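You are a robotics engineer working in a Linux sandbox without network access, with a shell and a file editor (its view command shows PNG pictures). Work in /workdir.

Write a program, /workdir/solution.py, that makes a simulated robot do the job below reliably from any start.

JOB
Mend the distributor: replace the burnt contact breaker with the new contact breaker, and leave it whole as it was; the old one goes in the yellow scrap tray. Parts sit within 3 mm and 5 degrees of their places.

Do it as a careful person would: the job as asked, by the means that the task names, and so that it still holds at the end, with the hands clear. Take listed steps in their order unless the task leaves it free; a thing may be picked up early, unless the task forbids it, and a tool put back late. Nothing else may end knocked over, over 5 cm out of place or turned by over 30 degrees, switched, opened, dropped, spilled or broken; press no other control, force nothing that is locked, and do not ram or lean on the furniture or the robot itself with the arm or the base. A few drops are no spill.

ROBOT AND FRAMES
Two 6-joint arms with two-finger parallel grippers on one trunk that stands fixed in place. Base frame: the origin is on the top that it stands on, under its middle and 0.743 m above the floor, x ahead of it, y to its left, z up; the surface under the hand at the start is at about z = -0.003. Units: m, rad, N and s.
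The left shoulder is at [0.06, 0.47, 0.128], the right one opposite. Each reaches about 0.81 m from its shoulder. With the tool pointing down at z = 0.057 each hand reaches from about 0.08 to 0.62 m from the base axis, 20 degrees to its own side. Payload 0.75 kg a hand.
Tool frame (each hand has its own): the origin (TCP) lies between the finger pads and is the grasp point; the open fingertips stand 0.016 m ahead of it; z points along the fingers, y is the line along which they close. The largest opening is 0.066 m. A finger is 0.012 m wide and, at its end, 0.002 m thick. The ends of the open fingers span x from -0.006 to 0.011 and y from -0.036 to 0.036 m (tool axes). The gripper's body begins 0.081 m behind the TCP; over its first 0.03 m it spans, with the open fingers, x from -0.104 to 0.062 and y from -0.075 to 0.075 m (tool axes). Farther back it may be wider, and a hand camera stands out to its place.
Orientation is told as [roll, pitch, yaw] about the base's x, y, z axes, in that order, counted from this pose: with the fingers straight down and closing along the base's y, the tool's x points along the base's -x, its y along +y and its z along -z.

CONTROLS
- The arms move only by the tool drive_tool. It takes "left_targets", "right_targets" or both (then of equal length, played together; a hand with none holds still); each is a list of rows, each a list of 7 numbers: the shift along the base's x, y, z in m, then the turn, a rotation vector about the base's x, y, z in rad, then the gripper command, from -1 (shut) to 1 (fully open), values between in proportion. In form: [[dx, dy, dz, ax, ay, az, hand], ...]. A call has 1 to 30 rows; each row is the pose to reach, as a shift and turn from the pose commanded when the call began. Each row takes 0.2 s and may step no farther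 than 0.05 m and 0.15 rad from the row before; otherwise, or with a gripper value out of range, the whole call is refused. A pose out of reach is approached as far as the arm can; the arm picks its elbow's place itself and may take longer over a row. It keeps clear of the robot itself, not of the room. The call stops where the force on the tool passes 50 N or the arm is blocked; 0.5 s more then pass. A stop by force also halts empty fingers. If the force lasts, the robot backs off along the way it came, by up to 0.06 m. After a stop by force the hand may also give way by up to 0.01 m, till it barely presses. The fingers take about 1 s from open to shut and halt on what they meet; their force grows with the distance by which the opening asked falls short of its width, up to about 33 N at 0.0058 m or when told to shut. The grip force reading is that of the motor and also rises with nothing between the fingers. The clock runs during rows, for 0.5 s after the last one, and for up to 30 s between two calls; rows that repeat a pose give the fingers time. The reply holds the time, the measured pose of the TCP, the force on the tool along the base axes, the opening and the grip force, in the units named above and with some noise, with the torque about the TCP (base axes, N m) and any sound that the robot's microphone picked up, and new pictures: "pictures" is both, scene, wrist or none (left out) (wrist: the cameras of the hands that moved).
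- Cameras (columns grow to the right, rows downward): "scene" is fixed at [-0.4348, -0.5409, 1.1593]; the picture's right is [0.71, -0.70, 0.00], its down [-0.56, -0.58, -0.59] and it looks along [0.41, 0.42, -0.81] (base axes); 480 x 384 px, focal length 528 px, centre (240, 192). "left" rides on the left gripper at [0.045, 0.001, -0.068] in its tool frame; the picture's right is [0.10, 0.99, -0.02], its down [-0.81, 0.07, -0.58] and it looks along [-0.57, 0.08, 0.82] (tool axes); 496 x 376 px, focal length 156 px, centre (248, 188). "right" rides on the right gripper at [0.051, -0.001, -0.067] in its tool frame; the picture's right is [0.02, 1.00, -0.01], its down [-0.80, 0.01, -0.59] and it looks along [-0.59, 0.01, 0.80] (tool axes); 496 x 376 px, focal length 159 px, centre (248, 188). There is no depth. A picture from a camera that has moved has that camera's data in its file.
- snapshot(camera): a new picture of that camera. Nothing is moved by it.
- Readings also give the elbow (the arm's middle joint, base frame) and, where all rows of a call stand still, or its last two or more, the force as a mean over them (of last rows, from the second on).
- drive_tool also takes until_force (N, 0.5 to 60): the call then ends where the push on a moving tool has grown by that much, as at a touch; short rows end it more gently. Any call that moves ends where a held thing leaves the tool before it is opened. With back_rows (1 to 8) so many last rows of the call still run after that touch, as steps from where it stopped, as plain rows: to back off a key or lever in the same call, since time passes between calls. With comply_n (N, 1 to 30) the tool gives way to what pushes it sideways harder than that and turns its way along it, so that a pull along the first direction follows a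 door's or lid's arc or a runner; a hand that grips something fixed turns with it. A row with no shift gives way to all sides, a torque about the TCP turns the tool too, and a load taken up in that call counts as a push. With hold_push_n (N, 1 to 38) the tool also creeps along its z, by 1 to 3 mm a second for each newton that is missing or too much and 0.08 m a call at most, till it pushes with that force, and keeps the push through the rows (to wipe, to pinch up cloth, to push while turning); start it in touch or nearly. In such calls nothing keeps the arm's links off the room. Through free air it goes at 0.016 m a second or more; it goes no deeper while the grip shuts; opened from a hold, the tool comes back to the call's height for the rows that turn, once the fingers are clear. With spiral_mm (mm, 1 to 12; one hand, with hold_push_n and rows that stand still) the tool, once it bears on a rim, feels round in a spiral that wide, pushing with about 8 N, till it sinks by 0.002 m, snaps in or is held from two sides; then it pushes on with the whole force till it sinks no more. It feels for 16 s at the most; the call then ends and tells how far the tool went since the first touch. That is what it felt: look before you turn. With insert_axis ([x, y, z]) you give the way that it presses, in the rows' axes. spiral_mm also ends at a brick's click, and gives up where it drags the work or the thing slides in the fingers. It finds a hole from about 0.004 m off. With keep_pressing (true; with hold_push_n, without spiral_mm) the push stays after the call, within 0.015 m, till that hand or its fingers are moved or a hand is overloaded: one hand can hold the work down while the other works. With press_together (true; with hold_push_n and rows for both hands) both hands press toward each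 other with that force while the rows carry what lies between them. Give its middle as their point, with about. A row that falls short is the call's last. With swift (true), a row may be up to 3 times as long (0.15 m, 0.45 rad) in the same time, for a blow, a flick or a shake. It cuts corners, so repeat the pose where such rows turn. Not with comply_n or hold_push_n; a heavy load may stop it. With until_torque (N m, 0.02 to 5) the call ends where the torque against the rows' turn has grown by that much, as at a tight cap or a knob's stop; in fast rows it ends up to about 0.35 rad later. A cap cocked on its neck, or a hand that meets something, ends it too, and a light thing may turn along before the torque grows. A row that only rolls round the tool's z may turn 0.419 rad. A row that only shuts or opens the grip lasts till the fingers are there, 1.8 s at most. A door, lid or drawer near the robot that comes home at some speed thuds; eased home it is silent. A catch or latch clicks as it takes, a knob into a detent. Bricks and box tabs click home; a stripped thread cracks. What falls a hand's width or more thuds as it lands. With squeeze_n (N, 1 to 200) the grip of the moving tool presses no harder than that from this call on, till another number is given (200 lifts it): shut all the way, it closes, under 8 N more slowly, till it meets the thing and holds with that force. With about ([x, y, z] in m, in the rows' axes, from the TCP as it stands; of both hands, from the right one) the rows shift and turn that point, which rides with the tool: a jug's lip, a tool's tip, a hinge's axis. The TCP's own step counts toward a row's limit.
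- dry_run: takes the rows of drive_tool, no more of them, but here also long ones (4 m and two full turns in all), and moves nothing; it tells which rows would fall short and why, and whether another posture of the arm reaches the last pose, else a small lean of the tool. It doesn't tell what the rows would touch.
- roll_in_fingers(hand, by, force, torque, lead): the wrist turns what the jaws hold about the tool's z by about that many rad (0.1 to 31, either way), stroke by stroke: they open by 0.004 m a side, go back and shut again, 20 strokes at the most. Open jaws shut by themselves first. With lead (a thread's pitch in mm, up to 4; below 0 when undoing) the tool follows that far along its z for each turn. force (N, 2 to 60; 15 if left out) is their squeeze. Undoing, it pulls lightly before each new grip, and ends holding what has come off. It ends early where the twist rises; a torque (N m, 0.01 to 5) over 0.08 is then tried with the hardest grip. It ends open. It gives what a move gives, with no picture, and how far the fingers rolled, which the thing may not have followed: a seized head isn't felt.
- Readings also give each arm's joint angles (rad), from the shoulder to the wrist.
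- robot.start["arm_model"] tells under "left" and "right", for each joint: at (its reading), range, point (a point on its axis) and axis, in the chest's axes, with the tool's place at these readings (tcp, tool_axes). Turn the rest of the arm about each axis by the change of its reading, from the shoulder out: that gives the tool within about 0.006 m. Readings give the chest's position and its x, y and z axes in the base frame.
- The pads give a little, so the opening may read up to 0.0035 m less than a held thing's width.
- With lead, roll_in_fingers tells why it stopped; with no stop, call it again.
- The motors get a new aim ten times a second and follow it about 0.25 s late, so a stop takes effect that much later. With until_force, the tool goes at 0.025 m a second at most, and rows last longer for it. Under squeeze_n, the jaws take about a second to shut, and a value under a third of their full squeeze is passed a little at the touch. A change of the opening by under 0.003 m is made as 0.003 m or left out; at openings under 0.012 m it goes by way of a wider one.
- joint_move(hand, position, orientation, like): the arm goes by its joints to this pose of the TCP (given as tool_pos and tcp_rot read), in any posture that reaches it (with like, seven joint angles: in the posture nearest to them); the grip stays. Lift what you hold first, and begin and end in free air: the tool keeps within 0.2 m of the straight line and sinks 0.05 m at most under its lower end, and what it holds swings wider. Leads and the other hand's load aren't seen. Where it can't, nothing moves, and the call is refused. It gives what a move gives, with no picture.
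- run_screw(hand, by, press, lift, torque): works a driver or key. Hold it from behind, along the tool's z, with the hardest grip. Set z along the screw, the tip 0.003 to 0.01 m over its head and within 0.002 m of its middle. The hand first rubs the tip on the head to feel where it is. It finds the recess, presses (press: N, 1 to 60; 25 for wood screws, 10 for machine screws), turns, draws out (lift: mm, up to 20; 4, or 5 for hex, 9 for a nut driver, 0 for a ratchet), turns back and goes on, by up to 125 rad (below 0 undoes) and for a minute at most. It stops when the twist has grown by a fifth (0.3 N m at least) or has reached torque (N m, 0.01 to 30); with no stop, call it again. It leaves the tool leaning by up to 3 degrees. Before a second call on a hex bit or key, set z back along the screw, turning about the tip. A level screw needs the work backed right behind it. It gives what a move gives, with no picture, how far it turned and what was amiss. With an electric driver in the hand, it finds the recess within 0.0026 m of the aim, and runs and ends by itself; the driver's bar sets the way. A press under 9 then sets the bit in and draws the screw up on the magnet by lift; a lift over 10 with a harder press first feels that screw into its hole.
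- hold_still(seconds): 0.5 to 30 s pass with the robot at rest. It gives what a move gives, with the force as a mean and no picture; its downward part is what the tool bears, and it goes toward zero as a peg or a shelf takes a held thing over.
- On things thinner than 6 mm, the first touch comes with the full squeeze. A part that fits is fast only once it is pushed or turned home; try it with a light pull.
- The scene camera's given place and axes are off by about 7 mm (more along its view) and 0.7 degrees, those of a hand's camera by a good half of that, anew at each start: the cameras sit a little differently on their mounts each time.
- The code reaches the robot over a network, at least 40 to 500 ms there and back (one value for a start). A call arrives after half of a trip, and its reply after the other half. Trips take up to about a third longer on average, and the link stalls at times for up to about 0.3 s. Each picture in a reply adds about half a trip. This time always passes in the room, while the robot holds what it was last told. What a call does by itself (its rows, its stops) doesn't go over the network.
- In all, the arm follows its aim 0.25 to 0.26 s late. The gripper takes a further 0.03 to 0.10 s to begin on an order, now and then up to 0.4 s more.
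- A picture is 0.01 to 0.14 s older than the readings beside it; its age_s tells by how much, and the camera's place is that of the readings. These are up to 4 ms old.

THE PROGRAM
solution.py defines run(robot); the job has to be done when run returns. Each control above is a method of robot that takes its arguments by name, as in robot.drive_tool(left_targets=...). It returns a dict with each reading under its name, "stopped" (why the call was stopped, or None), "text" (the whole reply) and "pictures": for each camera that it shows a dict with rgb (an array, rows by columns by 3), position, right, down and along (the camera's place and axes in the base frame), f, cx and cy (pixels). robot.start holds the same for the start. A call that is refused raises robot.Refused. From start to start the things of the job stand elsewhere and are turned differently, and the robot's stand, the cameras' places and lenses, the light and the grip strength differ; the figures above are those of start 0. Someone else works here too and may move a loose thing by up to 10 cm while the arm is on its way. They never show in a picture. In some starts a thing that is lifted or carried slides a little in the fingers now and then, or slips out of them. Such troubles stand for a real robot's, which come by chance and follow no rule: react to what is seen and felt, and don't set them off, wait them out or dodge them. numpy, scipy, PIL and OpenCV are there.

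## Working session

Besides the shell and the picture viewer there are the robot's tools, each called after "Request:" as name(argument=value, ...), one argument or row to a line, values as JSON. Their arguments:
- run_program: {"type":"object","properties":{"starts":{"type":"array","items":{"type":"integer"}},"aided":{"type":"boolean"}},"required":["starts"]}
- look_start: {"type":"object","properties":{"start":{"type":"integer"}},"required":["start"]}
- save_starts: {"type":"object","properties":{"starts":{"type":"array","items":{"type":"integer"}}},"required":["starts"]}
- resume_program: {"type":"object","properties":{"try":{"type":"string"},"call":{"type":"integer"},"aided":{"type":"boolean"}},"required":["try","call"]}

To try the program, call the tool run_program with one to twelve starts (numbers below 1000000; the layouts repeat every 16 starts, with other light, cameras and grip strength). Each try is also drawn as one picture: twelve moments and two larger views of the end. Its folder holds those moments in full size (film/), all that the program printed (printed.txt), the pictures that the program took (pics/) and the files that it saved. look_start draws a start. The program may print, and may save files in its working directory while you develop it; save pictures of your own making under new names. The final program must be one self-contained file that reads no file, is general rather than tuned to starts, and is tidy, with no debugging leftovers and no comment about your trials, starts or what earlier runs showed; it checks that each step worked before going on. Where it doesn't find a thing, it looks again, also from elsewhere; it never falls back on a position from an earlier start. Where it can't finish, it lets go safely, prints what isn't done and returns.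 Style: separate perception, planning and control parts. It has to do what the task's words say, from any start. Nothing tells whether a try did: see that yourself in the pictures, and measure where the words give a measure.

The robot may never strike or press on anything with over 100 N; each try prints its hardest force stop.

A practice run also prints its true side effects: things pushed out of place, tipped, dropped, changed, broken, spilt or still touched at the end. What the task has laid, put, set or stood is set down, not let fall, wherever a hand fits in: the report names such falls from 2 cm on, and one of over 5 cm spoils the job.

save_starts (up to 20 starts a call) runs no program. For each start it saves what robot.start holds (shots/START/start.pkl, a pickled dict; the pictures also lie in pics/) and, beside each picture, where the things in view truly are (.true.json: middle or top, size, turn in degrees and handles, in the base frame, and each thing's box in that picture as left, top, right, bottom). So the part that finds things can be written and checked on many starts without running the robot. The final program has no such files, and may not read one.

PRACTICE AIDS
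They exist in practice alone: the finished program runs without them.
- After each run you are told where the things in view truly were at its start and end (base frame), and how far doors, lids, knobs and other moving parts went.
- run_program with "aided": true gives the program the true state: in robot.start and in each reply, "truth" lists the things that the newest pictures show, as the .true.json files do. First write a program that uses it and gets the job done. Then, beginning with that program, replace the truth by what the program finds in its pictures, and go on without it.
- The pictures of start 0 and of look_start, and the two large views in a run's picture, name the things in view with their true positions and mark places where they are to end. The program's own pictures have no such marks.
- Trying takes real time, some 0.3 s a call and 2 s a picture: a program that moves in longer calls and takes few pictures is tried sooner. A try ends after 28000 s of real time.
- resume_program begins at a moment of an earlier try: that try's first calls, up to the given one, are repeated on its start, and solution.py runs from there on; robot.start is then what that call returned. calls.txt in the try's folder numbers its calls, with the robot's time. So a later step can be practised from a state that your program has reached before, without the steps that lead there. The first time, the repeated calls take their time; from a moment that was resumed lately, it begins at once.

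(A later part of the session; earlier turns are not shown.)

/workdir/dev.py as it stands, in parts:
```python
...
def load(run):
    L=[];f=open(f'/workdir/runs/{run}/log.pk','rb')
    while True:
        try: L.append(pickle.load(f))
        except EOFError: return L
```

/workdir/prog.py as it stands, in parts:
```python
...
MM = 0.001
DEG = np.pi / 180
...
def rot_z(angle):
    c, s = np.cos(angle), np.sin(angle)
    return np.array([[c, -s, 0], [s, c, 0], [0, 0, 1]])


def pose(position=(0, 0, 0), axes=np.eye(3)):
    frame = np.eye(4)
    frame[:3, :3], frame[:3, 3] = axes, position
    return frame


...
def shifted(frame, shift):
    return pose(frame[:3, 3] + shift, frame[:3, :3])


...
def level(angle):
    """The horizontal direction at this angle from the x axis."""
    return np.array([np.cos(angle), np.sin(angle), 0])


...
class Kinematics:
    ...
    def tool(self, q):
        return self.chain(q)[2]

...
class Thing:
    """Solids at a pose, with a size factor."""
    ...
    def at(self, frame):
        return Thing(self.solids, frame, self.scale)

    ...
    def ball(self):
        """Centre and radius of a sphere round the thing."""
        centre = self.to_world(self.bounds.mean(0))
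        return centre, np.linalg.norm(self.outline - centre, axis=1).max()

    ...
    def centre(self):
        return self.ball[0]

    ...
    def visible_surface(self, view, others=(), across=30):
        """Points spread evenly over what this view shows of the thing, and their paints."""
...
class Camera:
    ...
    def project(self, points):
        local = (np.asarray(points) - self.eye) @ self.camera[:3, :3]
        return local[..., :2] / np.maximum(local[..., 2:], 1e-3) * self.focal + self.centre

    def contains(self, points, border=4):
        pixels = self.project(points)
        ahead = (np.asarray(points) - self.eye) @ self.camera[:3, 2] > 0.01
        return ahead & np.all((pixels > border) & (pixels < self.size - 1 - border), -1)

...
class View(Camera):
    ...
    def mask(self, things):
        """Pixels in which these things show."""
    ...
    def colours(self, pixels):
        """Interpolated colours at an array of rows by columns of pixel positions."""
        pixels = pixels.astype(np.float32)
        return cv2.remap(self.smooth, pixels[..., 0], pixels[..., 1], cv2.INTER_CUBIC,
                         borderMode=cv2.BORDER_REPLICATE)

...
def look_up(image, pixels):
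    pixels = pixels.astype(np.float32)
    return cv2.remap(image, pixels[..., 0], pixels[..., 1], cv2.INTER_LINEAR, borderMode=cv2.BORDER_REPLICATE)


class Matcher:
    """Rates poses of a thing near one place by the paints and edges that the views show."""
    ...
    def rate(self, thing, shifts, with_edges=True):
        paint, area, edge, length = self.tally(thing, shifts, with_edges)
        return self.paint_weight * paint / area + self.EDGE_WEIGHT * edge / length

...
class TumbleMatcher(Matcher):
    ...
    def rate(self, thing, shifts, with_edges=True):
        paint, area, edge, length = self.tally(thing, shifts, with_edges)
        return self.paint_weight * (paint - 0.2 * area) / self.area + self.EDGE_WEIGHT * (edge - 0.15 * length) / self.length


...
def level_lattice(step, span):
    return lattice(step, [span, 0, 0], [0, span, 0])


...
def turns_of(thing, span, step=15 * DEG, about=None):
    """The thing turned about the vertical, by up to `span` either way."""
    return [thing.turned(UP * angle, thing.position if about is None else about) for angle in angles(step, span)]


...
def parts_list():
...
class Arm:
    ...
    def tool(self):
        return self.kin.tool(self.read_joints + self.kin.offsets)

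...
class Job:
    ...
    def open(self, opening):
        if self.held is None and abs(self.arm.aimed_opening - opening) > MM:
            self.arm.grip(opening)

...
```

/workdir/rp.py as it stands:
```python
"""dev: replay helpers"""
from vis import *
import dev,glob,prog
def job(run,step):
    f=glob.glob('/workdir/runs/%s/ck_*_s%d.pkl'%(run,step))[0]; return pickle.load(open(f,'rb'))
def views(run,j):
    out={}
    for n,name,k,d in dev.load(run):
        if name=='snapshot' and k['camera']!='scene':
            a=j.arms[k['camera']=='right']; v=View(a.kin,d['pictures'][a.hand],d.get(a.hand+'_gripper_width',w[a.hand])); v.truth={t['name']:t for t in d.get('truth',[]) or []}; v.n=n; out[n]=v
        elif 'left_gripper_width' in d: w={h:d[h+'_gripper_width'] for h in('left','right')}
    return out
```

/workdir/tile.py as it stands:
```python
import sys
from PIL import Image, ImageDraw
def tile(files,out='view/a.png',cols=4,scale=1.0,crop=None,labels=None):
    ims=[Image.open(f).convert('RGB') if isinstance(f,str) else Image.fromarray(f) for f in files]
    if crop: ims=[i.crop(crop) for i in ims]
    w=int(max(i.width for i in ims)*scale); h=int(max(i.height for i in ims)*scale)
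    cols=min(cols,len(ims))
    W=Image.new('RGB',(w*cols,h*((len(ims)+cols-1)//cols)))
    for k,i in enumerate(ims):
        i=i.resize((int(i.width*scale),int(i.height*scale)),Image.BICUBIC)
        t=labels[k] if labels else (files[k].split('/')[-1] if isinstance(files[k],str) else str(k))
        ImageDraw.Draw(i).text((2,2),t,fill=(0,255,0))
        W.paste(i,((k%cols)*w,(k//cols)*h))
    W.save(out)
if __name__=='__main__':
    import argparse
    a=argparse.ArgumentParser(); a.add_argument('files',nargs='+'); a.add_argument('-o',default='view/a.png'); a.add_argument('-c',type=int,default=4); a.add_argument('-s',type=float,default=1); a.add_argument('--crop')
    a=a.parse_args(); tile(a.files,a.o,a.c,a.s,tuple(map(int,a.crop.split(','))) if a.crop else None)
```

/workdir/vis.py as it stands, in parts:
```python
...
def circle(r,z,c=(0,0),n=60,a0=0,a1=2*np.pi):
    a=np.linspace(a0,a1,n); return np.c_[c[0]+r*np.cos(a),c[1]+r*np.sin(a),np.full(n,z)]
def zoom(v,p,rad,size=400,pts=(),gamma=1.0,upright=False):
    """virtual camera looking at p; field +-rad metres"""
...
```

```bash
cd /workdir && cat t45.py t46.py build.py fake.py t44.py tl.py; ls runs | tail -32; python - <<'E'
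import dev,numpy as np
for r in ('018_start1','019_start7'):
    L=dev.load(r); 
    for n,name,k,d in L:
        if name=='drive_tool':
            h='left' if 'left_targets' in k else 'right'
            if k[h+'_targets'][-1][-1]==-1 and d[h+'_finger_force']<12: print(r,n,d[h+'_finger_force'],d[h+'_gripper_width'])
E
```

```text
from vis import *
ims=[]
for s in(11,):
    job,V,out=pickle.load(open('runs/026_start%d/drop.pkl'%s,'rb'))
    for name,tag,th,others,views,t in out:
        print(name,len(views))
        for v in views[:4]: ims.append(zoom(v,th.centre,1.3*th.ball[1],240,gamma=.8,upright=True))
        ims.append(over(views[0],[th],th.centre,1.3*th.ball[1],240))
tile(ims,'view/a.png',5)
from rp import *
j=job('026_start13',4); V=views('026_start13',j); L={n:d for n,_,_,d in dev.load('026_start13')}
th=j.bench.shape(j.bench.breaker,pose(np.array([72.93,-92,-6.93])*MM,rot_z(-19.8*DEG))); k=j.arms[1].kin
for n in(434,435):
    T=k.tool(k.joints(read_tool(L[n],'right'))+k.offsets); print(k.joints(T),apply(inverse(T),th.to_world([[-8,0,10],[7.6,0,10]]))/MM, (apply(T,jaws(.034).outline)[:,2].min()-j.bench.floor)/MM)
tile([over(V[n],[th],th.centre,.035,400) for n in(413,427)],'view/a.png',2)
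import glob
open('/workdir/prog.py','w').write(''.join(open(f).read() for f in sorted(glob.glob('/workdir/src/*.py'))).rstrip('\n')+'\n')
"""offline dry run of planning: no pictures, ideal arm"""
from vis import *
import time,sys,prog,traceback
class FArm:
    def __init__(s,a):
        s.kin=a.kin; s.hand=a.hand; s.side=a.side; s.goal=resting_pose(a.side); s.opening=s.aimed_opening=FULL_OPENING; s.clicked=True; s.dist=0; s.slow=0; s.n=0
    tool=property(lambda s:s.goal); meant=property(lambda s:s.kin.joints(s.goal))
    def travel(s,T): assert s.kin.margin(T)>0; s.dist+=np.linalg.norm(difference(T,s.goal)[:3]); s.goal=T; s.n+=1
    def move(s,T,p): s.travel(T)
    def creep(s,T,steer=True,resistance=5):
        d=difference(T,s.goal)[:3]; s.slow+=np.linalg.norm(d)
        if s.kin.margin(T)<0: print('    !! creep out of reach',T[:3,3],s.kin.margin(T))
        s.goal=T
        if s.job.held and d[2]<0 and sys._getframe(1).f_code.co_name in('put','set_down','insert') and s.job.way is not None and T[2,3]<s.job.way.end[2,3]-.001: s.goal=s.job.way.end; return False
        return True
    def line_up(s,way,p,t): s.creep(way.gate)
    def relax(s): pass
    def press(s,f): s.clicked=True
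    def look(s,load=None): return None
    def grip(s,w,**k):
        s.aimed_opening=w; s.opening=w if w>0 else s.job.last.hold.width*s.job.bench.scale*MM
class FJob(Job):
    way=None
    def __init__(s,arms,bench):
        s.arms=[FArm(a) for a in arms]
        for a in s.arms: a.job=s
        s.arm=s.held=s.grip=None; s.bench=bench; s.planner=Planner(bench,[a.kin for a in arms])
        bench.measure=lambda *a:True; bench.has_moved=lambda *a:False
    def check_grip(s): return 0
    def sits_right(s,p): s.look_round(p); return True
    def look_round(s,p,*a):
        v=super().look_round(p,*a)
        if len(v)<3 and not a: print('    !! views',len(v))
        return v
    def reach_round(s,part,grip,way):
        s.last=grip; s.way=None
        s.log.append('%s[%s w%.0f l%.0f r%.0f h%.0f]'%(part.name[:3],s.arm.hand[0],grip.hold.width,slant(way.end)/DEG,s.arm.kin.joints(way.end)[5]/DEG,np.linalg.norm(difference(way.hover,way.entry)[:3])/MM)); super().reach_round(part,grip,way)
    def choose_way(s,o):
        r=super().choose_way(o); w=s.way=r[1]; x='>%d(%.0f,%.0f l%.0f r%.0f h%.0f) '%(r[0],*(w.end[:2,3]/MM),slant(w.end)/DEG,s.arm.kin.joints(w.end)[5]/DEG,np.linalg.norm(difference(w.hover,w.entry)[:3])/MM); s.log+=[x]*(x!=s.log[-1]); return r
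def benches():
    import os
    if not os.path.exists('benches.pkl'):
        B={}
        for n,arms,k in surveys():
            for v in k['V']: v.kin.lens=(v.focal,v.centre,v.size); v.locate()
            b=Bench(k['V'],k['cloud']); B[n]=(arms,b.cap.thing.frame,b.scale,b.leaflet,b.tray.thing,b.breaker.thing.frame,b.mounts[0].frame); print(n,b.mounts[0].position/MM,desc(b.cap.thing))
        a,cf,s_,leaf,tr,bf,mf=B[32]; dl=pose([.273,.213,-.009],rot_z(0))@inverse(pose([.314-.005,.116,-.004]))
        B[44]=(a,pose([.083,.066,.082],rot_z(-87*DEG)),1.04,leaf.at(dl@leaf.frame),Thing(tray(126,89),pose([.077,-.185,-.009],rot_z(-117*DEG))),pose([.142,.019,-.009],rot_z(-73*DEG)),pose())
        pickle.dump(B,open('benches.pkl','wb'))
    for n,(arms,cf,s,leaf,tr,bf,mf) in pickle.load(open('benches.pkl','rb')).items():
        b=Bench.__new__(Bench); prog.find_seated_cap=lambda v:Thing(CAP,cf,s); prog.find_leaflet=lambda *a:leaf; prog.find_tray=lambda *a:tr; prog.find_mast=lambda *a:mf
        b.spot=lambda p,v:setattr(p,'thing',tr if p is b.tray else b.shape(p,bf)); b.__init__([],None); yield n,arms,b
if __name__=='__main__':
  for n,arms,b in benches():
    if len(sys.argv)>1 and str(n) not in sys.argv[1:]: continue
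    j=FJob(arms,b); j.log=[]; t=time.time()
    try:
        for name,st in j.steps()[1:]: st()
        j.let_go()
    except StepFailed as e: j.log.append('FAILED %s: %s'%(name,e))
    print(n,'%.0fs'%(time.time()-t),'fast %.1f m in %d, slow %.2f'%tuple(sum(getattr(a,k) for a in j.arms) for k in('dist','n','slow')),''.join(j.log),flush=True)
from fake import *
rng=np.random.default_rng(int(sys.argv[1]))
for n,arms,b in benches():
    if str(n) not in sys.argv[2:]: continue
    j=FJob(arms,b); j.log=[]
    for name,st in j.steps()[1:5]: st()
    for part,(name,st) in zip((b.breaker,b.shield,b.rotor,b.cap),j.steps()[5:]):
        rests=[resting_on(x) for x in part.flanks] if rng.random()<.6 else [resting_on(UP)] if part is not b.cap else [resting_on([.475,0,.88])]
        R=rests[rng.integers(len(rests))]
        while 1:
            t=b.shape(part,pose([rng.uniform(0,.22),rng.uniform(-.2,.3),0],rot_z(rng.uniform(0,7)))@R); t=t.at(shifted(t.frame,UP*(b.floor-t.outline[:,2].min())))
            if min(min(o.gap(t.outline),t.gap(o.outline)) for o in b.things(part))>.003: break
        part.thing=t; j.log=[]; t0=time.time()
        try: st()
        except StepFailed as e: j.log.append('FAILED %s'%e); part.thing=b.shape(part,part.seat); part.seated=True; j.held=None
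        print(n,desc(t)[:-8],'gap %.0f'%(min(o.gap(t.outline) for o in b.things(part))/MM),'%.0fs'%(time.time()-t0),''.join(j.log),flush=True)
import sys,dev,numpy as np
run,a,b,part=sys.argv[1],int(sys.argv[2]),int(sys.argv[3]),sys.argv[4]
for n,name,k,d in dev.load(run):
    if a<=n<=b:
        h='left' if 'left_targets' in k or k.get('camera')=='left' else 'right'
        t=[(t['centre'],t['yaw'],t['tilt']) for t in d.get('truth',[]) or [] if t['name']==part]
        print(n,name[:5],h[0],d.get('time_s'),d.get(h+'_tool_pos'),d.get(h+'_gripper_width'),d.get(h+'_finger_force'),d.get(h+'_contact_force'),t,d.get('heard',''),(d.get('stopped') or '')[:60])
014_start45
014_start46
014_start47
015_start32
015_start33
015_start34
015_start35
016_start0
016_start1
017_start0
017_start1
018_start0
018_start1
019_start12
019_start2
019_start3
019_start4
019_start5
019_start6
019_start7
019_start8
020_start4
020_start6
021_start0
021_start6
022_start10
022_start9
023_start0
024_start0
025_start0
026_start11
026_start13
019_start7 101 0.2 0.0591
```

```bash
cd /workdir
grep -h "has_moved" runs/0{18,19,22,26}_*/out.txt | awk '{print $3,$4,$5}' | sort | uniq -c; grep -B1 "has_moved.*True" runs/0{18,19,26}_*/out.txt | cut -c1-220 | head -40
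```

```text
     22 burnt breaker False
      6 burnt breaker True
     38 cap False TRUE
     38 dust shield False
     36 new breaker False
     36 rotor arm False
     16 scrap tray False
runs/026_start11/out.txt-#367      settle 1 views [138.42 -43.76  -8.42] yaw 169.7 tilt 0.0 score 1.69 cpu 0.2
runs/026_start11/out.txt:#367   has_moved burnt breaker True TRUE [128.00 -35.00  -9.00] yaw 180.0 tilt 0
--
runs/026_start11/out.txt-#383      settle 1 views [137.02 -43.45  -8.49] yaw 165.5 tilt 0.0 score 1.69 cpu 0.2
runs/026_start11/out.txt:#383   has_moved burnt breaker True TRUE [128.00 -35.00  -9.00] yaw 180.0 tilt 0
--
runs/026_start11/out.txt-#400      settle 1 views [138.53 -43.83  -8.43] yaw 169.6 tilt 0.0 score 1.69 cpu 0.1
runs/026_start11/out.txt:#400   has_moved burnt breaker True TRUE [128.00 -35.00  -9.00] yaw 180.0 tilt 0
--
runs/026_start13/out.txt-#365      settle 1 views [ 10.77 114.98  -7.65] yaw -150.1 tilt 0.0 score 1.78 cpu 0.2
runs/026_start13/out.txt:#365   has_moved burnt breaker True TRUE [ 23.00 111.00  -8.00] yaw -150.0 tilt 0
--
runs/026_start13/out.txt-#380      settle 1 views [ 10.92 115.56  -7.84] yaw -151.7 tilt 0.0 score 1.81 cpu 0.1
runs/026_start13/out.txt:#380   has_moved burnt breaker True TRUE [ 23.00 111.00  -8.00] yaw -150.0 tilt 0
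--
runs/026_start13/out.txt-#395      settle 1 views [ 11.19 115.55  -7.59] yaw -152.1 tilt 0.0 score 1.74 cpu 0.1
runs/026_start13/out.txt:#395   has_moved burnt breaker True TRUE [ 23.00 111.00  -8.00] yaw -150.0 tilt 0grep: runs/022_*/out.txt: No such file or directory
```

```bash
cd /workdir && cat > t48.py <<'E'
from rp import *
import re,os
S={p.name:p for p in parts_list()}; cases=[]
for f in sorted(glob.glob('runs/01[89]_*/out.txt')+glob.glob('runs/026_*/out.txt')):
    run=f.split('/')[1]
    try: j0=job(run,1)
    except Exception as e: print(run,repr(e)); continue
    V=views(run,j0); last={}
    for l in open(f):
        m=re.match(r'#(\d+) ===== (\d)',l)
        if m and int(m[2]): j=job(run,int(m[2]))
        m=re.match(r'#(\d+)\s+measure (.*) True \[(.*?)\] yaw (\S+)',l)
        if m: last[m[2]]=pose(np.array(m[3].split(),float)*MM,rot_z(float(m[4])*DEG))
        m=re.match(r'#(\d+)\s+has_moved (.*) (True|False)',l)
        if m:
            b=j.bench; p=next(p for p in b.parts if p.name==m[2])
            th=p.thing if p is b.tray else Thing(S[m[2]].solids,last[m[2]],b.scale)
            v=V[int(m[1])]; v.__dict__.pop('smooth',None)
            cases.append((run,int(m[1]),m[2],th,[*b.mounts,*b.stand,b.leaflet,b.body]+[q.thing for q in b.parts if q is not p and q.thing],v))
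pickle.dump(cases,open('moved.pkl','wb')); print(len(cases))
E
python t48.py
cat > t49.py <<'E'
from vis import *
import collections
C=pickle.load(open('moved.pkl','rb')); R=collections.defaultdict(list); rng=np.random.default_rng(0)
per={p.name:p.period for p in parts_list()}
def test(th,name,v,others):
    m=Matcher(th,[v],others); sh=level_lattice(.8*MM,12*MM); near=np.linalg.norm(sh,axis=1)<4*MM
    sc=np.max([m.rate(t,sh) for t in turns_of(th,min(per[name],6*DEG),6*DEG,th.centre)],0)
    return sc[near].max(),sc.max()-sc[near].max()
for run,n,name,th,others,v in C:
    if len(th.visible_surface(v,[*others,*v.hand])[0])<.5*len(th.visible_surface(v)[0])+1: R[name,'hidden'].append((0,0)); continue
    a=test(th,name,v,others); R[name,0].append(a)
    if a[0]<1.6 or a[1]>.05: print(run,n,name,np.array(a))
    for d in(7,15,40): R[name,d].append(test(th.at(shifted(th.frame,d*MM*level(rng.uniform(0,7)))),name,v,others))
for k in sorted(R,key=str):
    a=np.array(R[k]); print(k,len(a),'near',np.percentile(a[:,0],[0,10,50,90,100]),'gain',np.percentile(a[:,1],[0,10,50,90,100]),'alarm',np.mean((a[:,0]<1.4)|(a[:,1]>.3)).round(2))
E
python t49.py
```

```text
019_start3 IndexError('list index out of range')
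192
026_start13 380 burnt breaker [1.68 0.07]
('burnt breaker', 0) 28 near [1.68 1.76 1.99 2.21 2.25] gain [0.00 0.00 0.00 0.00 0.07] alarm 0.0
('burnt breaker', 15) 28 near [-0.29  0.10  0.66  1.05  1.20] gain [0.38 0.51 0.86 1.37 1.69] alarm 1.0
('burnt breaker', 40) 28 near [-0.33 -0.27  0.03  0.39  0.87] gain [0.00 0.15 0.45 0.86 1.12] alarm 1.0
('burnt breaker', 7) 28 near [0.74 0.84 1.12 1.33 1.48] gain [0.35 0.64 0.91 1.11 1.18] alarm 1.0
('cap', 0) 38 near [1.92 2.11 2.33 2.65 2.74] gain [0.00 0.00 0.00 0.00 0.00] alarm 0.0
('cap', 15) 38 near [0.56 0.67 0.82 0.95 1.16] gain [0.32 0.43 0.84 1.45 1.52] alarm 1.0
('cap', 40) 38 near [0.03 0.08 0.31 0.51 0.62] gain [0.16 0.25 0.37 0.70 0.90] alarm 1.0
('cap', 7) 38 near [1.01 1.09 1.21 1.44 1.52] gain [0.74 0.93 1.09 1.23 1.34] alarm 1.0
('dust shield', 0) 38 near [2.52 2.71 3.20 3.59 3.85] gain [0.00 0.00 0.00 0.00 0.00] alarm 0.0
('dust shield', 15) 38 near [0.61 0.66 0.91 1.21 1.46] gain [0.16 0.34 1.06 2.35 2.64] alarm 0.97
('dust shield', 40) 38 near [-0.12 -0.00  0.24  0.49  1.26] gain [0.00 0.07 0.17 0.36 0.45] alarm 1.0
('dust shield', 7) 38 near [1.22 1.27 1.44 1.64 1.79] gain [0.89 1.10 1.54 2.06 2.34] alarm 1.0
('new breaker', 'hidden') 2 near [0.00 0.00 0.00 0.00 0.00] gain [0.00 0.00 0.00 0.00 0.00] alarm 1.0
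('new breaker', 0) 34 near [1.86 2.02 2.25 2.35 2.58] gain [0.00 0.00 0.00 0.00 0.00] alarm 0.0
('new breaker', 15) 34 near [0.05 0.11 0.49 0.76 1.00] gain [0.70 0.76 1.27 1.91 2.33] alarm 1.0
('new breaker', 40) 34 near [-0.58 -0.17  0.08  0.43  0.88] gain [0.00 0.01 0.14 0.33 0.72] alarm 1.0
('new breaker', 7) 34 near [0.74 0.83 1.18 1.37 1.90] gain [0.38 0.78 1.05 1.35 1.42] alarm 1.0
('rotor arm', 0) 36 near [1.78 2.24 2.51 2.76 2.84] gain [0.00 0.00 0.00 0.00 0.00] alarm 0.0
('rotor arm', 15) 36 near [-0.22 -0.05  0.17  0.63  0.91] gain [0.62 0.71 1.55 2.16 2.36] alarm 1.0
('rotor arm', 40) 36 near [-0.61 -0.51 -0.15  0.80  2.12] gain [0.00 0.13 0.31 0.67 0.84] alarm 0.94
('rotor arm', 7) 36 near [0.22 0.51 0.82 1.38 1.81] gain [0.69 0.85 1.65 1.92 2.11] alarm 1.0
('scrap tray', 0) 16 near [2.09 2.14 2.30 2.56 2.70] gain [0.00 0.00 0.00 0.00 0.01] alarm 0.0
('scrap tray', 15) 16 near [1.34 1.45 1.60 2.15 2.19] gain [0.26 0.36 0.55 0.76 0.90] alarm 0.94
('scrap tray', 40) 16 near [0.57 0.59 0.76 1.48 1.60] gain [0.17 0.19 0.31 0.43 0.47] alarm 0.88
('scrap tray', 7) 16 near [1.60 1.78 2.05 2.24 2.28] gain [0.00 0.03 0.15 0.66 0.73] alarm 0.38
```

```bash
cd /workdir && grep -n "spot\|!!!!\|=====" runs/019_start8/out.txt | cut -c1-200 | tail -20; grep -n "spot\|!!!!\|=====" runs/019_start7/out.txt | cut -c1-200 | tail; ls runs/024_start0 runs/025_start0 | head -40; grep -n "spot\|!!!!\|=====\|TRUTH" runs/02[45]_start0/out.txt | cut -c1-260 | tail -20
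```

```text
1:#0 ===== 0 survey the bench t=0
3:#64   spot scrap tray True [ 160.56 -169.68   -8.43] yaw 83.3 tilt 0.0 TRUE [ 162.00 -170.00   -9.00] yaw -97.0 tilt 0
5:#64   spot new breaker True [190.94 -19.58  -9.21] yaw 101.5 tilt 0.0 TRUE [192.00 -20.00  -9.00] yaw 101.0 tilt 0
6:#64 ===== 1 take off the cap t=114
42:#137 ===== 2 take off the rotor arm t=217
76:#206 ===== 3 take off the dust shield t=303
111:#275 ===== 4 put the burnt breaker in the tray t=393
165:#357 ===== 5 fit the new breaker t=516
196:#414 !!!! new breaker: the hand met something on its way; trying again
221:#468 ===== 6 put the dust shield back t=649
268:#551 ===== 7 put the rotor arm back t=773
278:#560 !!!! rotor arm: it is not where it should be; trying again
295:#584   spot rotor arm False None TRUE [ 44.00 181.00  -9.00] yaw -148.0 tilt 0
313:#609   spot rotor arm False None TRUE [ 44.00 181.00  -9.00] yaw -148.0 tilt 0
331:#634   spot rotor arm True [ -7.23  51.72 -11.59] yaw -157.0 tilt 0.0 TRUE [ 44.00 181.00  -9.00] yaw -148.0 tilt 0
332:#634 !!!! Stopped: no hand gets at the rotor arm. Not done: put the rotor arm back, put the cap back.
3:#64   spot scrap tray True [ 128.73 -110.53   -3.89] yaw 85.9 tilt 0.0 TRUE [ 131.00 -111.00   -6.00] yaw -3.0 tilt 0
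5:#64   spot new breaker True [171.82 108.62  -5.09] yaw -115.6 tilt 0.0 TRUE [171.00 110.00  -6.00] yaw -116.0 tilt 0
6:#64 ===== 1 take off the cap t=138
31:#102 !!!! cap: the left arm stopped in row 1 (left hand): the held thing left the tool; the commanded pose is now the measured one; trying again
33:#103 !!!! cap: the left arm stopped in row 5 (left hand): the held thing left the tool; the commanded pose is now the measured one; trying again
49:#128   spot cap False None TRUE [96.00 56.00 89.00] yaw -98.0 tilt 0
65:#153   spot cap False None TRUE [96.00 56.00 89.00] yaw -98.0 tilt 0
81:#178   spot cap False None TRUE [96.00 56.00 89.00] yaw -98.0 tilt 0
97:#203   spot cap False None TRUE [96.00 56.00 89.00] yaw -98.0 tilt 0
98:#203 !!!! Stopped: the cap is nowhere to be seen. Not done: take off the cap, take off the rotor arm, take off the dust shield, put the burnt breaker in the tray, fit the new breaker, put the dust 
runs/024_start0:
calls.txt
ck_0_s5.pkl
film
film.png
log.pk
out.txt
pics
printed.txt
solution.py

runs/025_start0:
calls.txt
ck_0_s5.pkl
film
film.png
log.pk
out.txt
pics
printed.txt
solution.py
runs/024_start0/out.txt:2:#0 ===== 5 fit the new breaker t=567
runs/024_start0/out.txt:61:#84 !!!! Stopped: it is not where it should be. Not done: fit the new breaker, put the dust shield back, put the rotor arm back, put the cap back.
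runs/025_start0/out.txt:2:#0 ===== 5 fit the new breaker t=567
runs/025_start0/out.txt:191:#292 !!!! Stopped: the left arm fell short. Not done: fit the new breaker, put the dust shield back, put the rotor arm back, put the cap back.
```

```bash
cd /workdir && cat > t50.py <<'E'
from rp import *
S={p.name:p for p in parts_list()}
cases=[]
j=job('019_start8',7); V=views('019_start8',j); b=j.bench
def fresh(b,but): return [*b.mounts,*b.stand,b.leaflet,b.body]+[q.thing for q in b.parts if q.name!=but and q.thing and q is not b.tray]
for a,z in((561,584),(585,609)):
    cases.append(('8 %d'%a,'rotor arm',b.survey,[v for n,v in V.items() if a<=n<=z],fresh(b,'rotor arm'),b.floor,b.scale,np.array([.044,.181])))
for s in(11,13):
    j,V,out=pickle.load(open('runs/026_start%d/drop.pkl'%s,'rb')); b=j.bench
    for name,tag,th,others,vs,t in out:
        for arm in j.arms: cases.append(('%d %s'%(s,arm.hand),name,b.survey,[v for v in V if v.kin is arm.kin],fresh(b,name),b.floor,b.scale,th.centre[:2]))
pickle.dump(cases,open('lost.pkl','wb'))
c=cases[0]; tile([zoom(v,[*c[-1],0],.08,240) for v in c[3]],'view/a.png',6)
E
python t50.py
```

```text
(no output)
```

View /workdir/view/a.png

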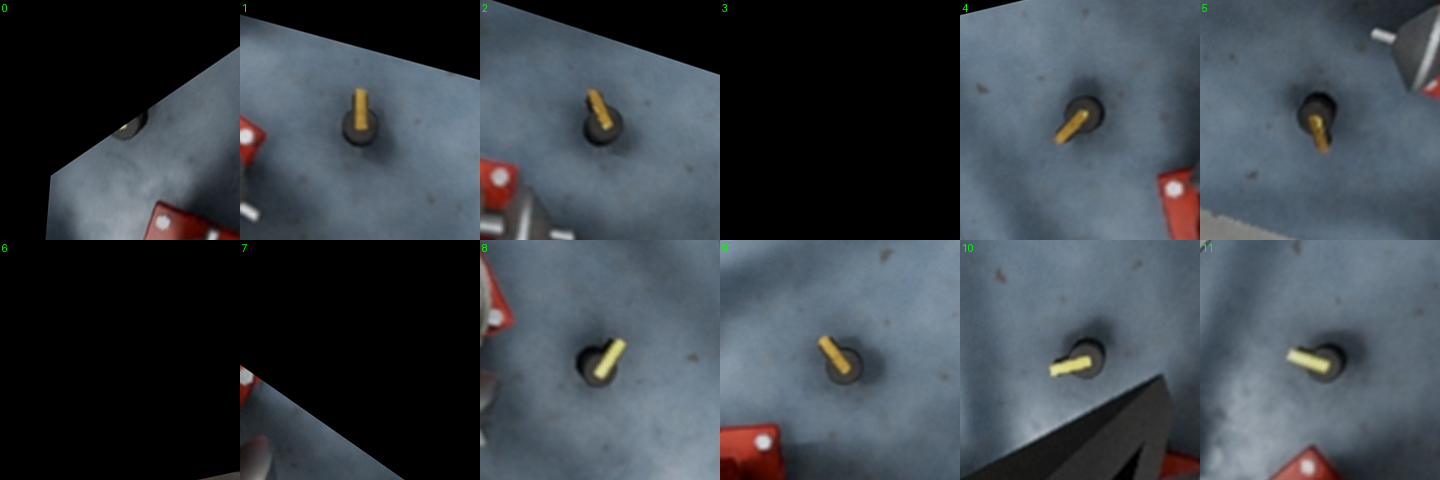

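```bash
cd /workdir && cat > t51.py <<'E'
from vis import *
import warnings; warnings.simplefilter('ignore')
S={p.name:p for p in parts_list()}; CELL=2*MM
x, y = np.meshgrid(np.arange(-0.08, 0.36, CELL), np.arange(-0.45, 0.45, CELL), indexing="ij")
def top(views,height,things):
    P=np.stack([x,y,np.full_like(x,height)],-1); total=np.zeros((*x.shape,3)); count=np.zeros(x.shape)
    for view in views:
        pixels, sight = view.project(P), P - view.eye
        shown = (-sight[..., 2] > 0.4 * np.linalg.norm(sight, axis=-1)) & view.contains(P)
        shown &= look_up(np.uint8(ndimage.binary_dilation(view.mask([*things, *view.hand]), iterations=2)), pixels) == 0
        if shown.any():
            c=np.log(np.maximum(view.colours(pixels)[shown],0)+8); total[shown]+=c-np.median(c,0); count+=shown
    return P,total/np.maximum(count,1)[...,None],count
ims=[]
for tag,name,old,new,others,floor,scale,true in pickle.load(open('lost.pkl','rb')):
    sh=Thing(S[name].solids,pose(),scale); r=sh.ball[1]; h=floor+1.3*sh.centre[2]
    old=[v for v in old if v.kin is new[0].kin and v.tool[2,3]>.17] if len({id(v.kin) for v in new})==1 else old
    P,a,na=top(new,h,others); _,b,nb=top(old,h,others); w=np.minimum(np.minimum(na,nb)/3,1)[...,None]
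    D=a-b; g=lambda im,s:cv2.GaussianBlur(im,(0,0),s/CELL).reshape(*x.shape,-1)
    D=D-g(D*w,2*r)/(g(w,2*r)+1e-6); D=D-.5*D.mean(-1,keepdims=True)
    nov=g(np.linalg.norm(D,axis=-1)*w[...,0],r/3)[...,0]
    pk=(nov==ndimage.maximum_filter(nov,int(2.5*r/CELL))); o=np.argsort(-nov[pk])[:5]
    print(tag,name,' '.join('%.2f(%d)'%(nov[pk][i],np.linalg.norm(P[pk][i][:2]-true)/MM) for i in o))
    im=np.hstack([np.uint8(np.clip(np.exp(a)*110,0,255))*(na>0)[...,None].astype(np.uint8),np.uint8(np.clip(nov*800,0,255))[...,None].repeat(3,2)]).copy()
    cv2.circle(im,(450+int((true[1]+.45)/CELL),int((true[0]+.08)/CELL)),int(r/CELL),(0,255,0)); ims.append(im)
tile(ims[:12],'view/a.png',2)
E
python t51.py
```

```text
8 561 rotor arm 0.53(3) 0.37(254) 0.26(306) 0.22(151) 0.18(345)
8 585 rotor arm 1.05(13) 0.67(256) 0.35(141) 0.33(130) 0.27(107)
11 left new breaker 0.40(157) 0.37(482) 0.35(82) 0.33(4) 0.23(349)
11 right new breaker 0.69(64) 0.69(6) 0.45(432) 0.44(388) 0.43(427)
11 left rotor arm 0.71(2) 0.34(240) 0.32(174) 0.32(212) 0.23(255)
11 right rotor arm 0.69(18) 0.57(226) 0.44(213) 0.44(177) 0.41(166)
11 left dust shield 0.44(1) 0.29(132) 0.25(357) 0.23(297) 0.21(140)
11 right dust shield 0.43(8) 0.41(86) 0.38(370) 0.38(156) 0.17(182)
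11 left cap 0.76(11) 0.20(301) 0.10(223) 0.04(702) 0.03(622)
11 right cap 0.76(46) 0.09(405) 0.04(285) 0.03(724) 0.02(468)
13 left rotor arm 0.76(2) 0.35(92) 0.30(230) 0.30(244) 0.22(299)
13 right rotor arm 0.95(12) 0.60(104) 0.45(65) 0.35(86) 0.18(287)
13 left dust shield 0.49(4) 0.30(182) 0.25(295) 0.24(269) 0.17(444)
13 right dust shield 0.54(190) 0.39(38) 0.32(22) 0.18(106) 0.10(309)
13 left cap 0.97(16) 0.29(293) 0.08(555) 0.04(696) 0.04(283)
13 right cap 0.94(14) 0.07(359) 0.05(286) 0.02(720) 0.01(426)
```

View /workdir/view/a.png

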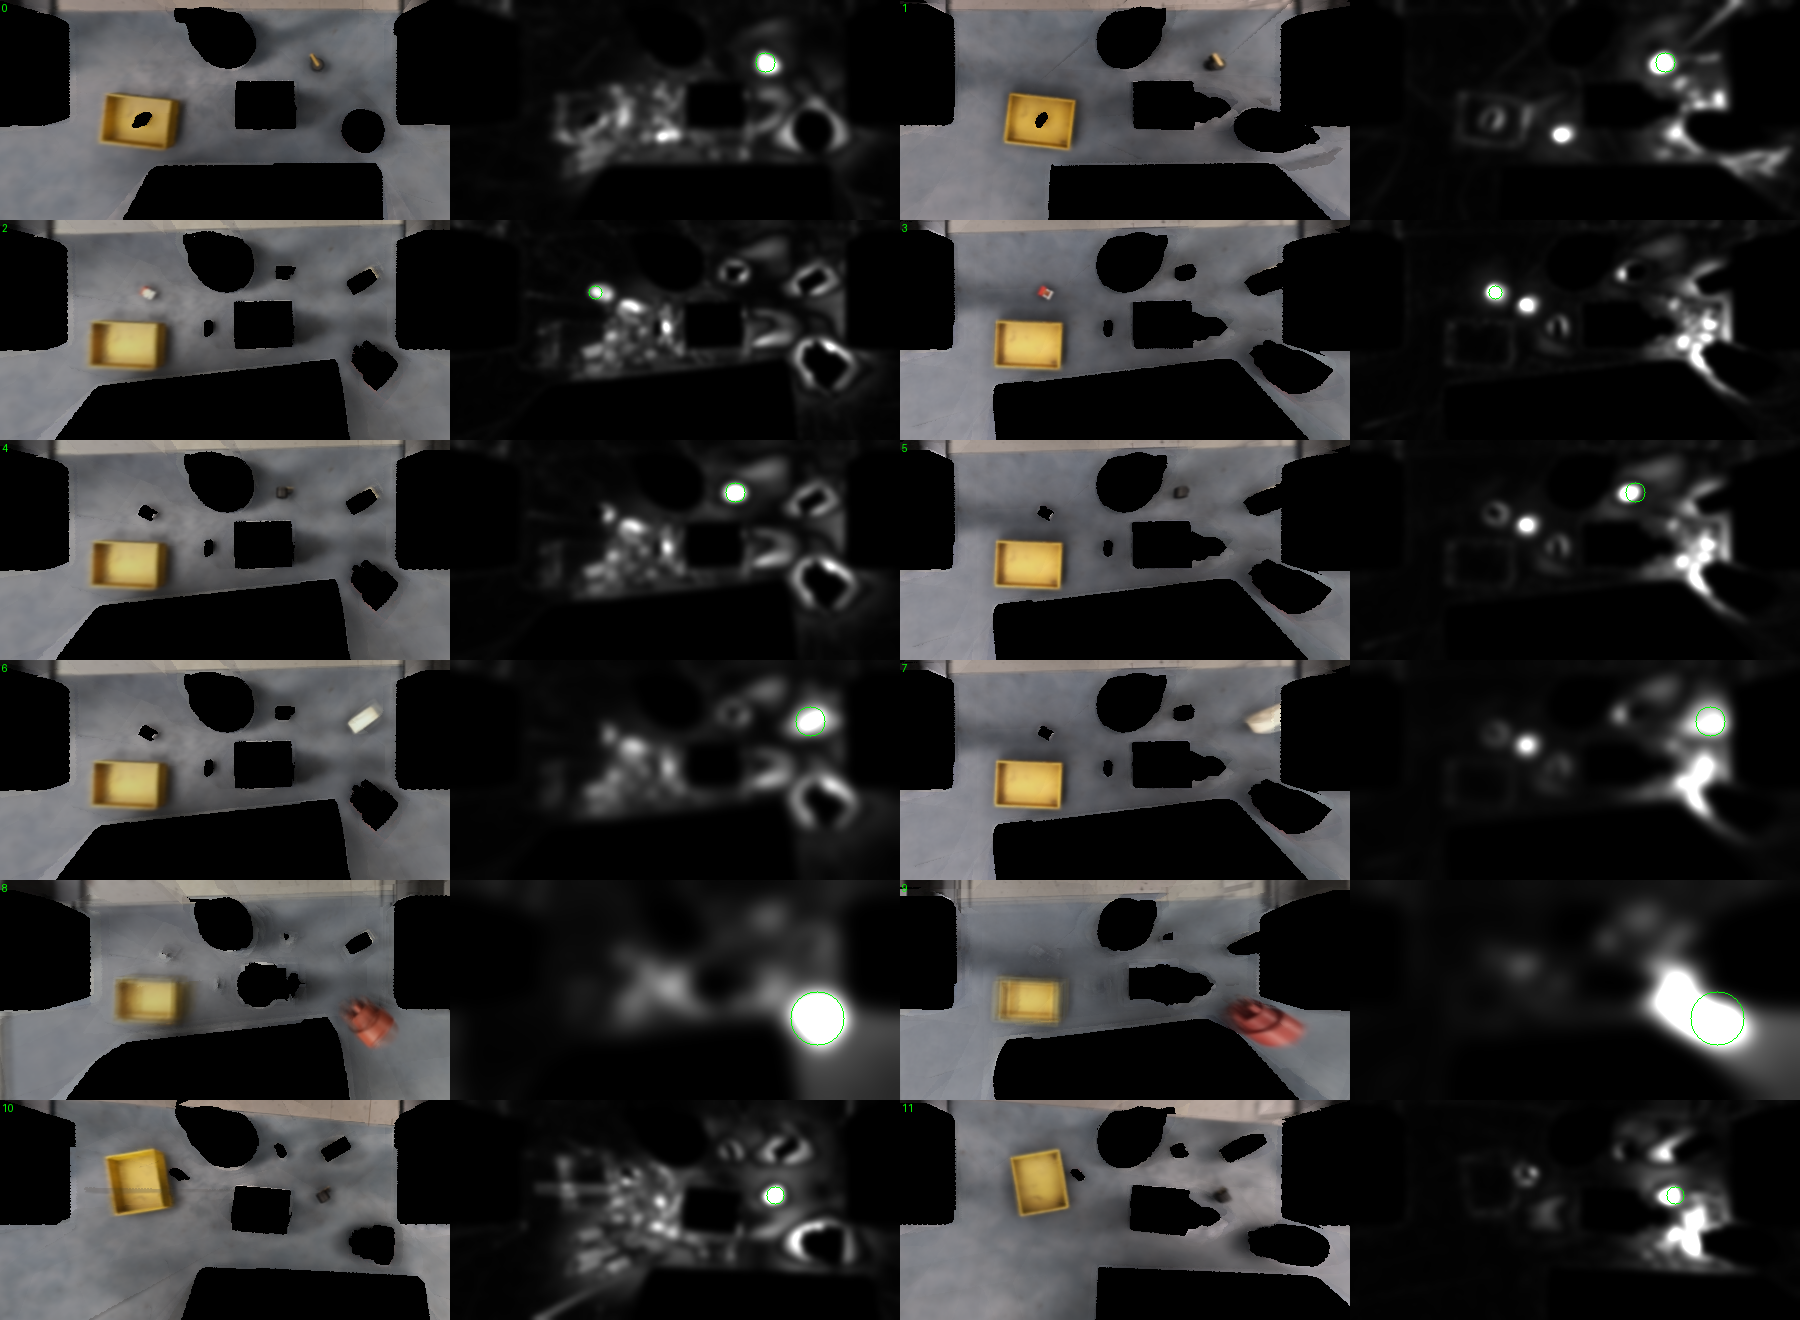

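```bash
cd /workdir && cp -r src src_bak_ctx5 && grep -h "in hand" runs/026_*/out.txt runs/019_*/out.txt | sed 's/.*moved \(\[[^]]*\]\) \(\[[^]]*\]\) score \([-0-9.]*\).* w \(.*\)/\3 \4 \1 \2/' | sort -n | awk 'NR<=25 || NR%20==0'; grep -n "stand_under\|\.stand\b\|STAND\b" src/*.py fake.py
```

```text
1.34 55.4 [-0.33 -0.03  0.17] [-0.06 -0.30  0.12]
1.37 26.3 [-0.05  0.02  0.34] [-0.00 -0.13 -0.42]
1.48 28.7 [0.22 0.08 0.28] [-0.00  0.06 -0.33]
1.48 29.2 [-0.18 -0.18 -0.11] [-0.02  0.09 -0.80]
1.49 25.9 [-0.60 -0.17 -4.19] [-0.19  0.53  0.06]
1.49 27.1 [ 0.26 -0.02  0.05] [-0.01  0.03 -0.04]
1.51 25.9 [ 0.01 -0.05 -0.08] [-0.02 -0.04 -0.89]
1.51 56.2 [-0.61 -0.19 -0.44] [-0.06 -0.64  0.21]
1.52 28.1 [-0.05  0.00  0.13] [-0.02 -0.11  0.08]
1.52 28.7 [ 0.11 -0.05  0.01] [ 0.03  0.08 -0.22]
1.53 25.6 [-0.14  0.06  0.22] [-0.01 -0.06 -0.26]
1.54 26.9 [ 0.10 -0.02 -0.18] [-0.02 -0.06 -0.21]
1.54 27.3 [-0.23 -0.12  0.59] [-0.01 -0.16 -1.47]
1.54 27.3 [-0.45  0.16  0.30] [ 0.04 -0.04 -1.23]
1.54 28.1 [ 0.66 -0.21  0.39] [-0.04 -0.01 -0.59]
1.55 26.9 [-0.36 -0.10  1.17] [-0.28 -0.53 10.47]
1.55 29.2 [ 0.06 -0.00 -0.02] [-0.01 -0.04  0.13]
1.55 29.2 [ 0.14 -0.02  0.10] [-0.01 -0.19  0.59]
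1.55 33.0 [-0.16  0.16  0.09] [ 0.07  0.13 -0.55]
1.55 8.6 [ 1.60  0.45 -0.41] [-0.92  0.35  3.22]
1.56 25.8 [0.09 0.06 0.07] [-0.02 -0.12  0.70]
1.56 53.7 [0.77 0.01 1.32] [-0.10  5.60 -0.00]
1.57 25.6 [ 0.32 -0.17  0.02] [-0.07 -0.10 -0.52]
1.57 25.8 [-0.34  0.58  1.57] [-0.20  0.68 -0.23]
1.57 28.7 [-0.09  0.02  0.37] [ 0.01 -0.19 -0.12]
1.66 62.4 [-0.28  0.45  0.21] [ 0.07 -0.25 -0.14]
1.75 27.3 [-0.10 -0.07  0.30] [-0.03  0.01 -0.45]
1.82 62.4 [-0.03 -0.11 -0.14] [ 0.03 -0.08 -0.09]
1.96 57.5 [-0.19 -0.30 -0.40] [-0.03  0.02  0.00]
2.20 60.0 [ 0.44  0.19 -0.69] [-0.15  2.91 -0.02]
2.77 58.3 [ 0.18 -0.15  0.01] [-0.10 -0.42 -0.00]
src/15_shapes.py:205:STAND = [Round("light", 34, -20, -6.2), block("red", (-23, 23), (-23, 23), (-82, -20)),
src/15_shapes.py:212:def stand_under(cap):
src/15_shapes.py:215:    return [Thing(STAND, cap.frame, cap.scale), Thing(VACUUM_CAN, can, cap.scale)]
src/40_find.py:140:    for thing, other in itertools.permutations(stand_under(cap)):
src/45_bench.py:75:        self.mounts = robot_mounts(find_mast(views, [self.cap.thing, *self.stand]))
src/45_bench.py:83:        self.body, self.stand = Thing(BODY, cap.frame, cap.scale), stand_under(cap)
src/45_bench.py:95:        things = [*self.mounts, *self.stand, self.leaflet, self.body if with_bowl else None, *parts]
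```

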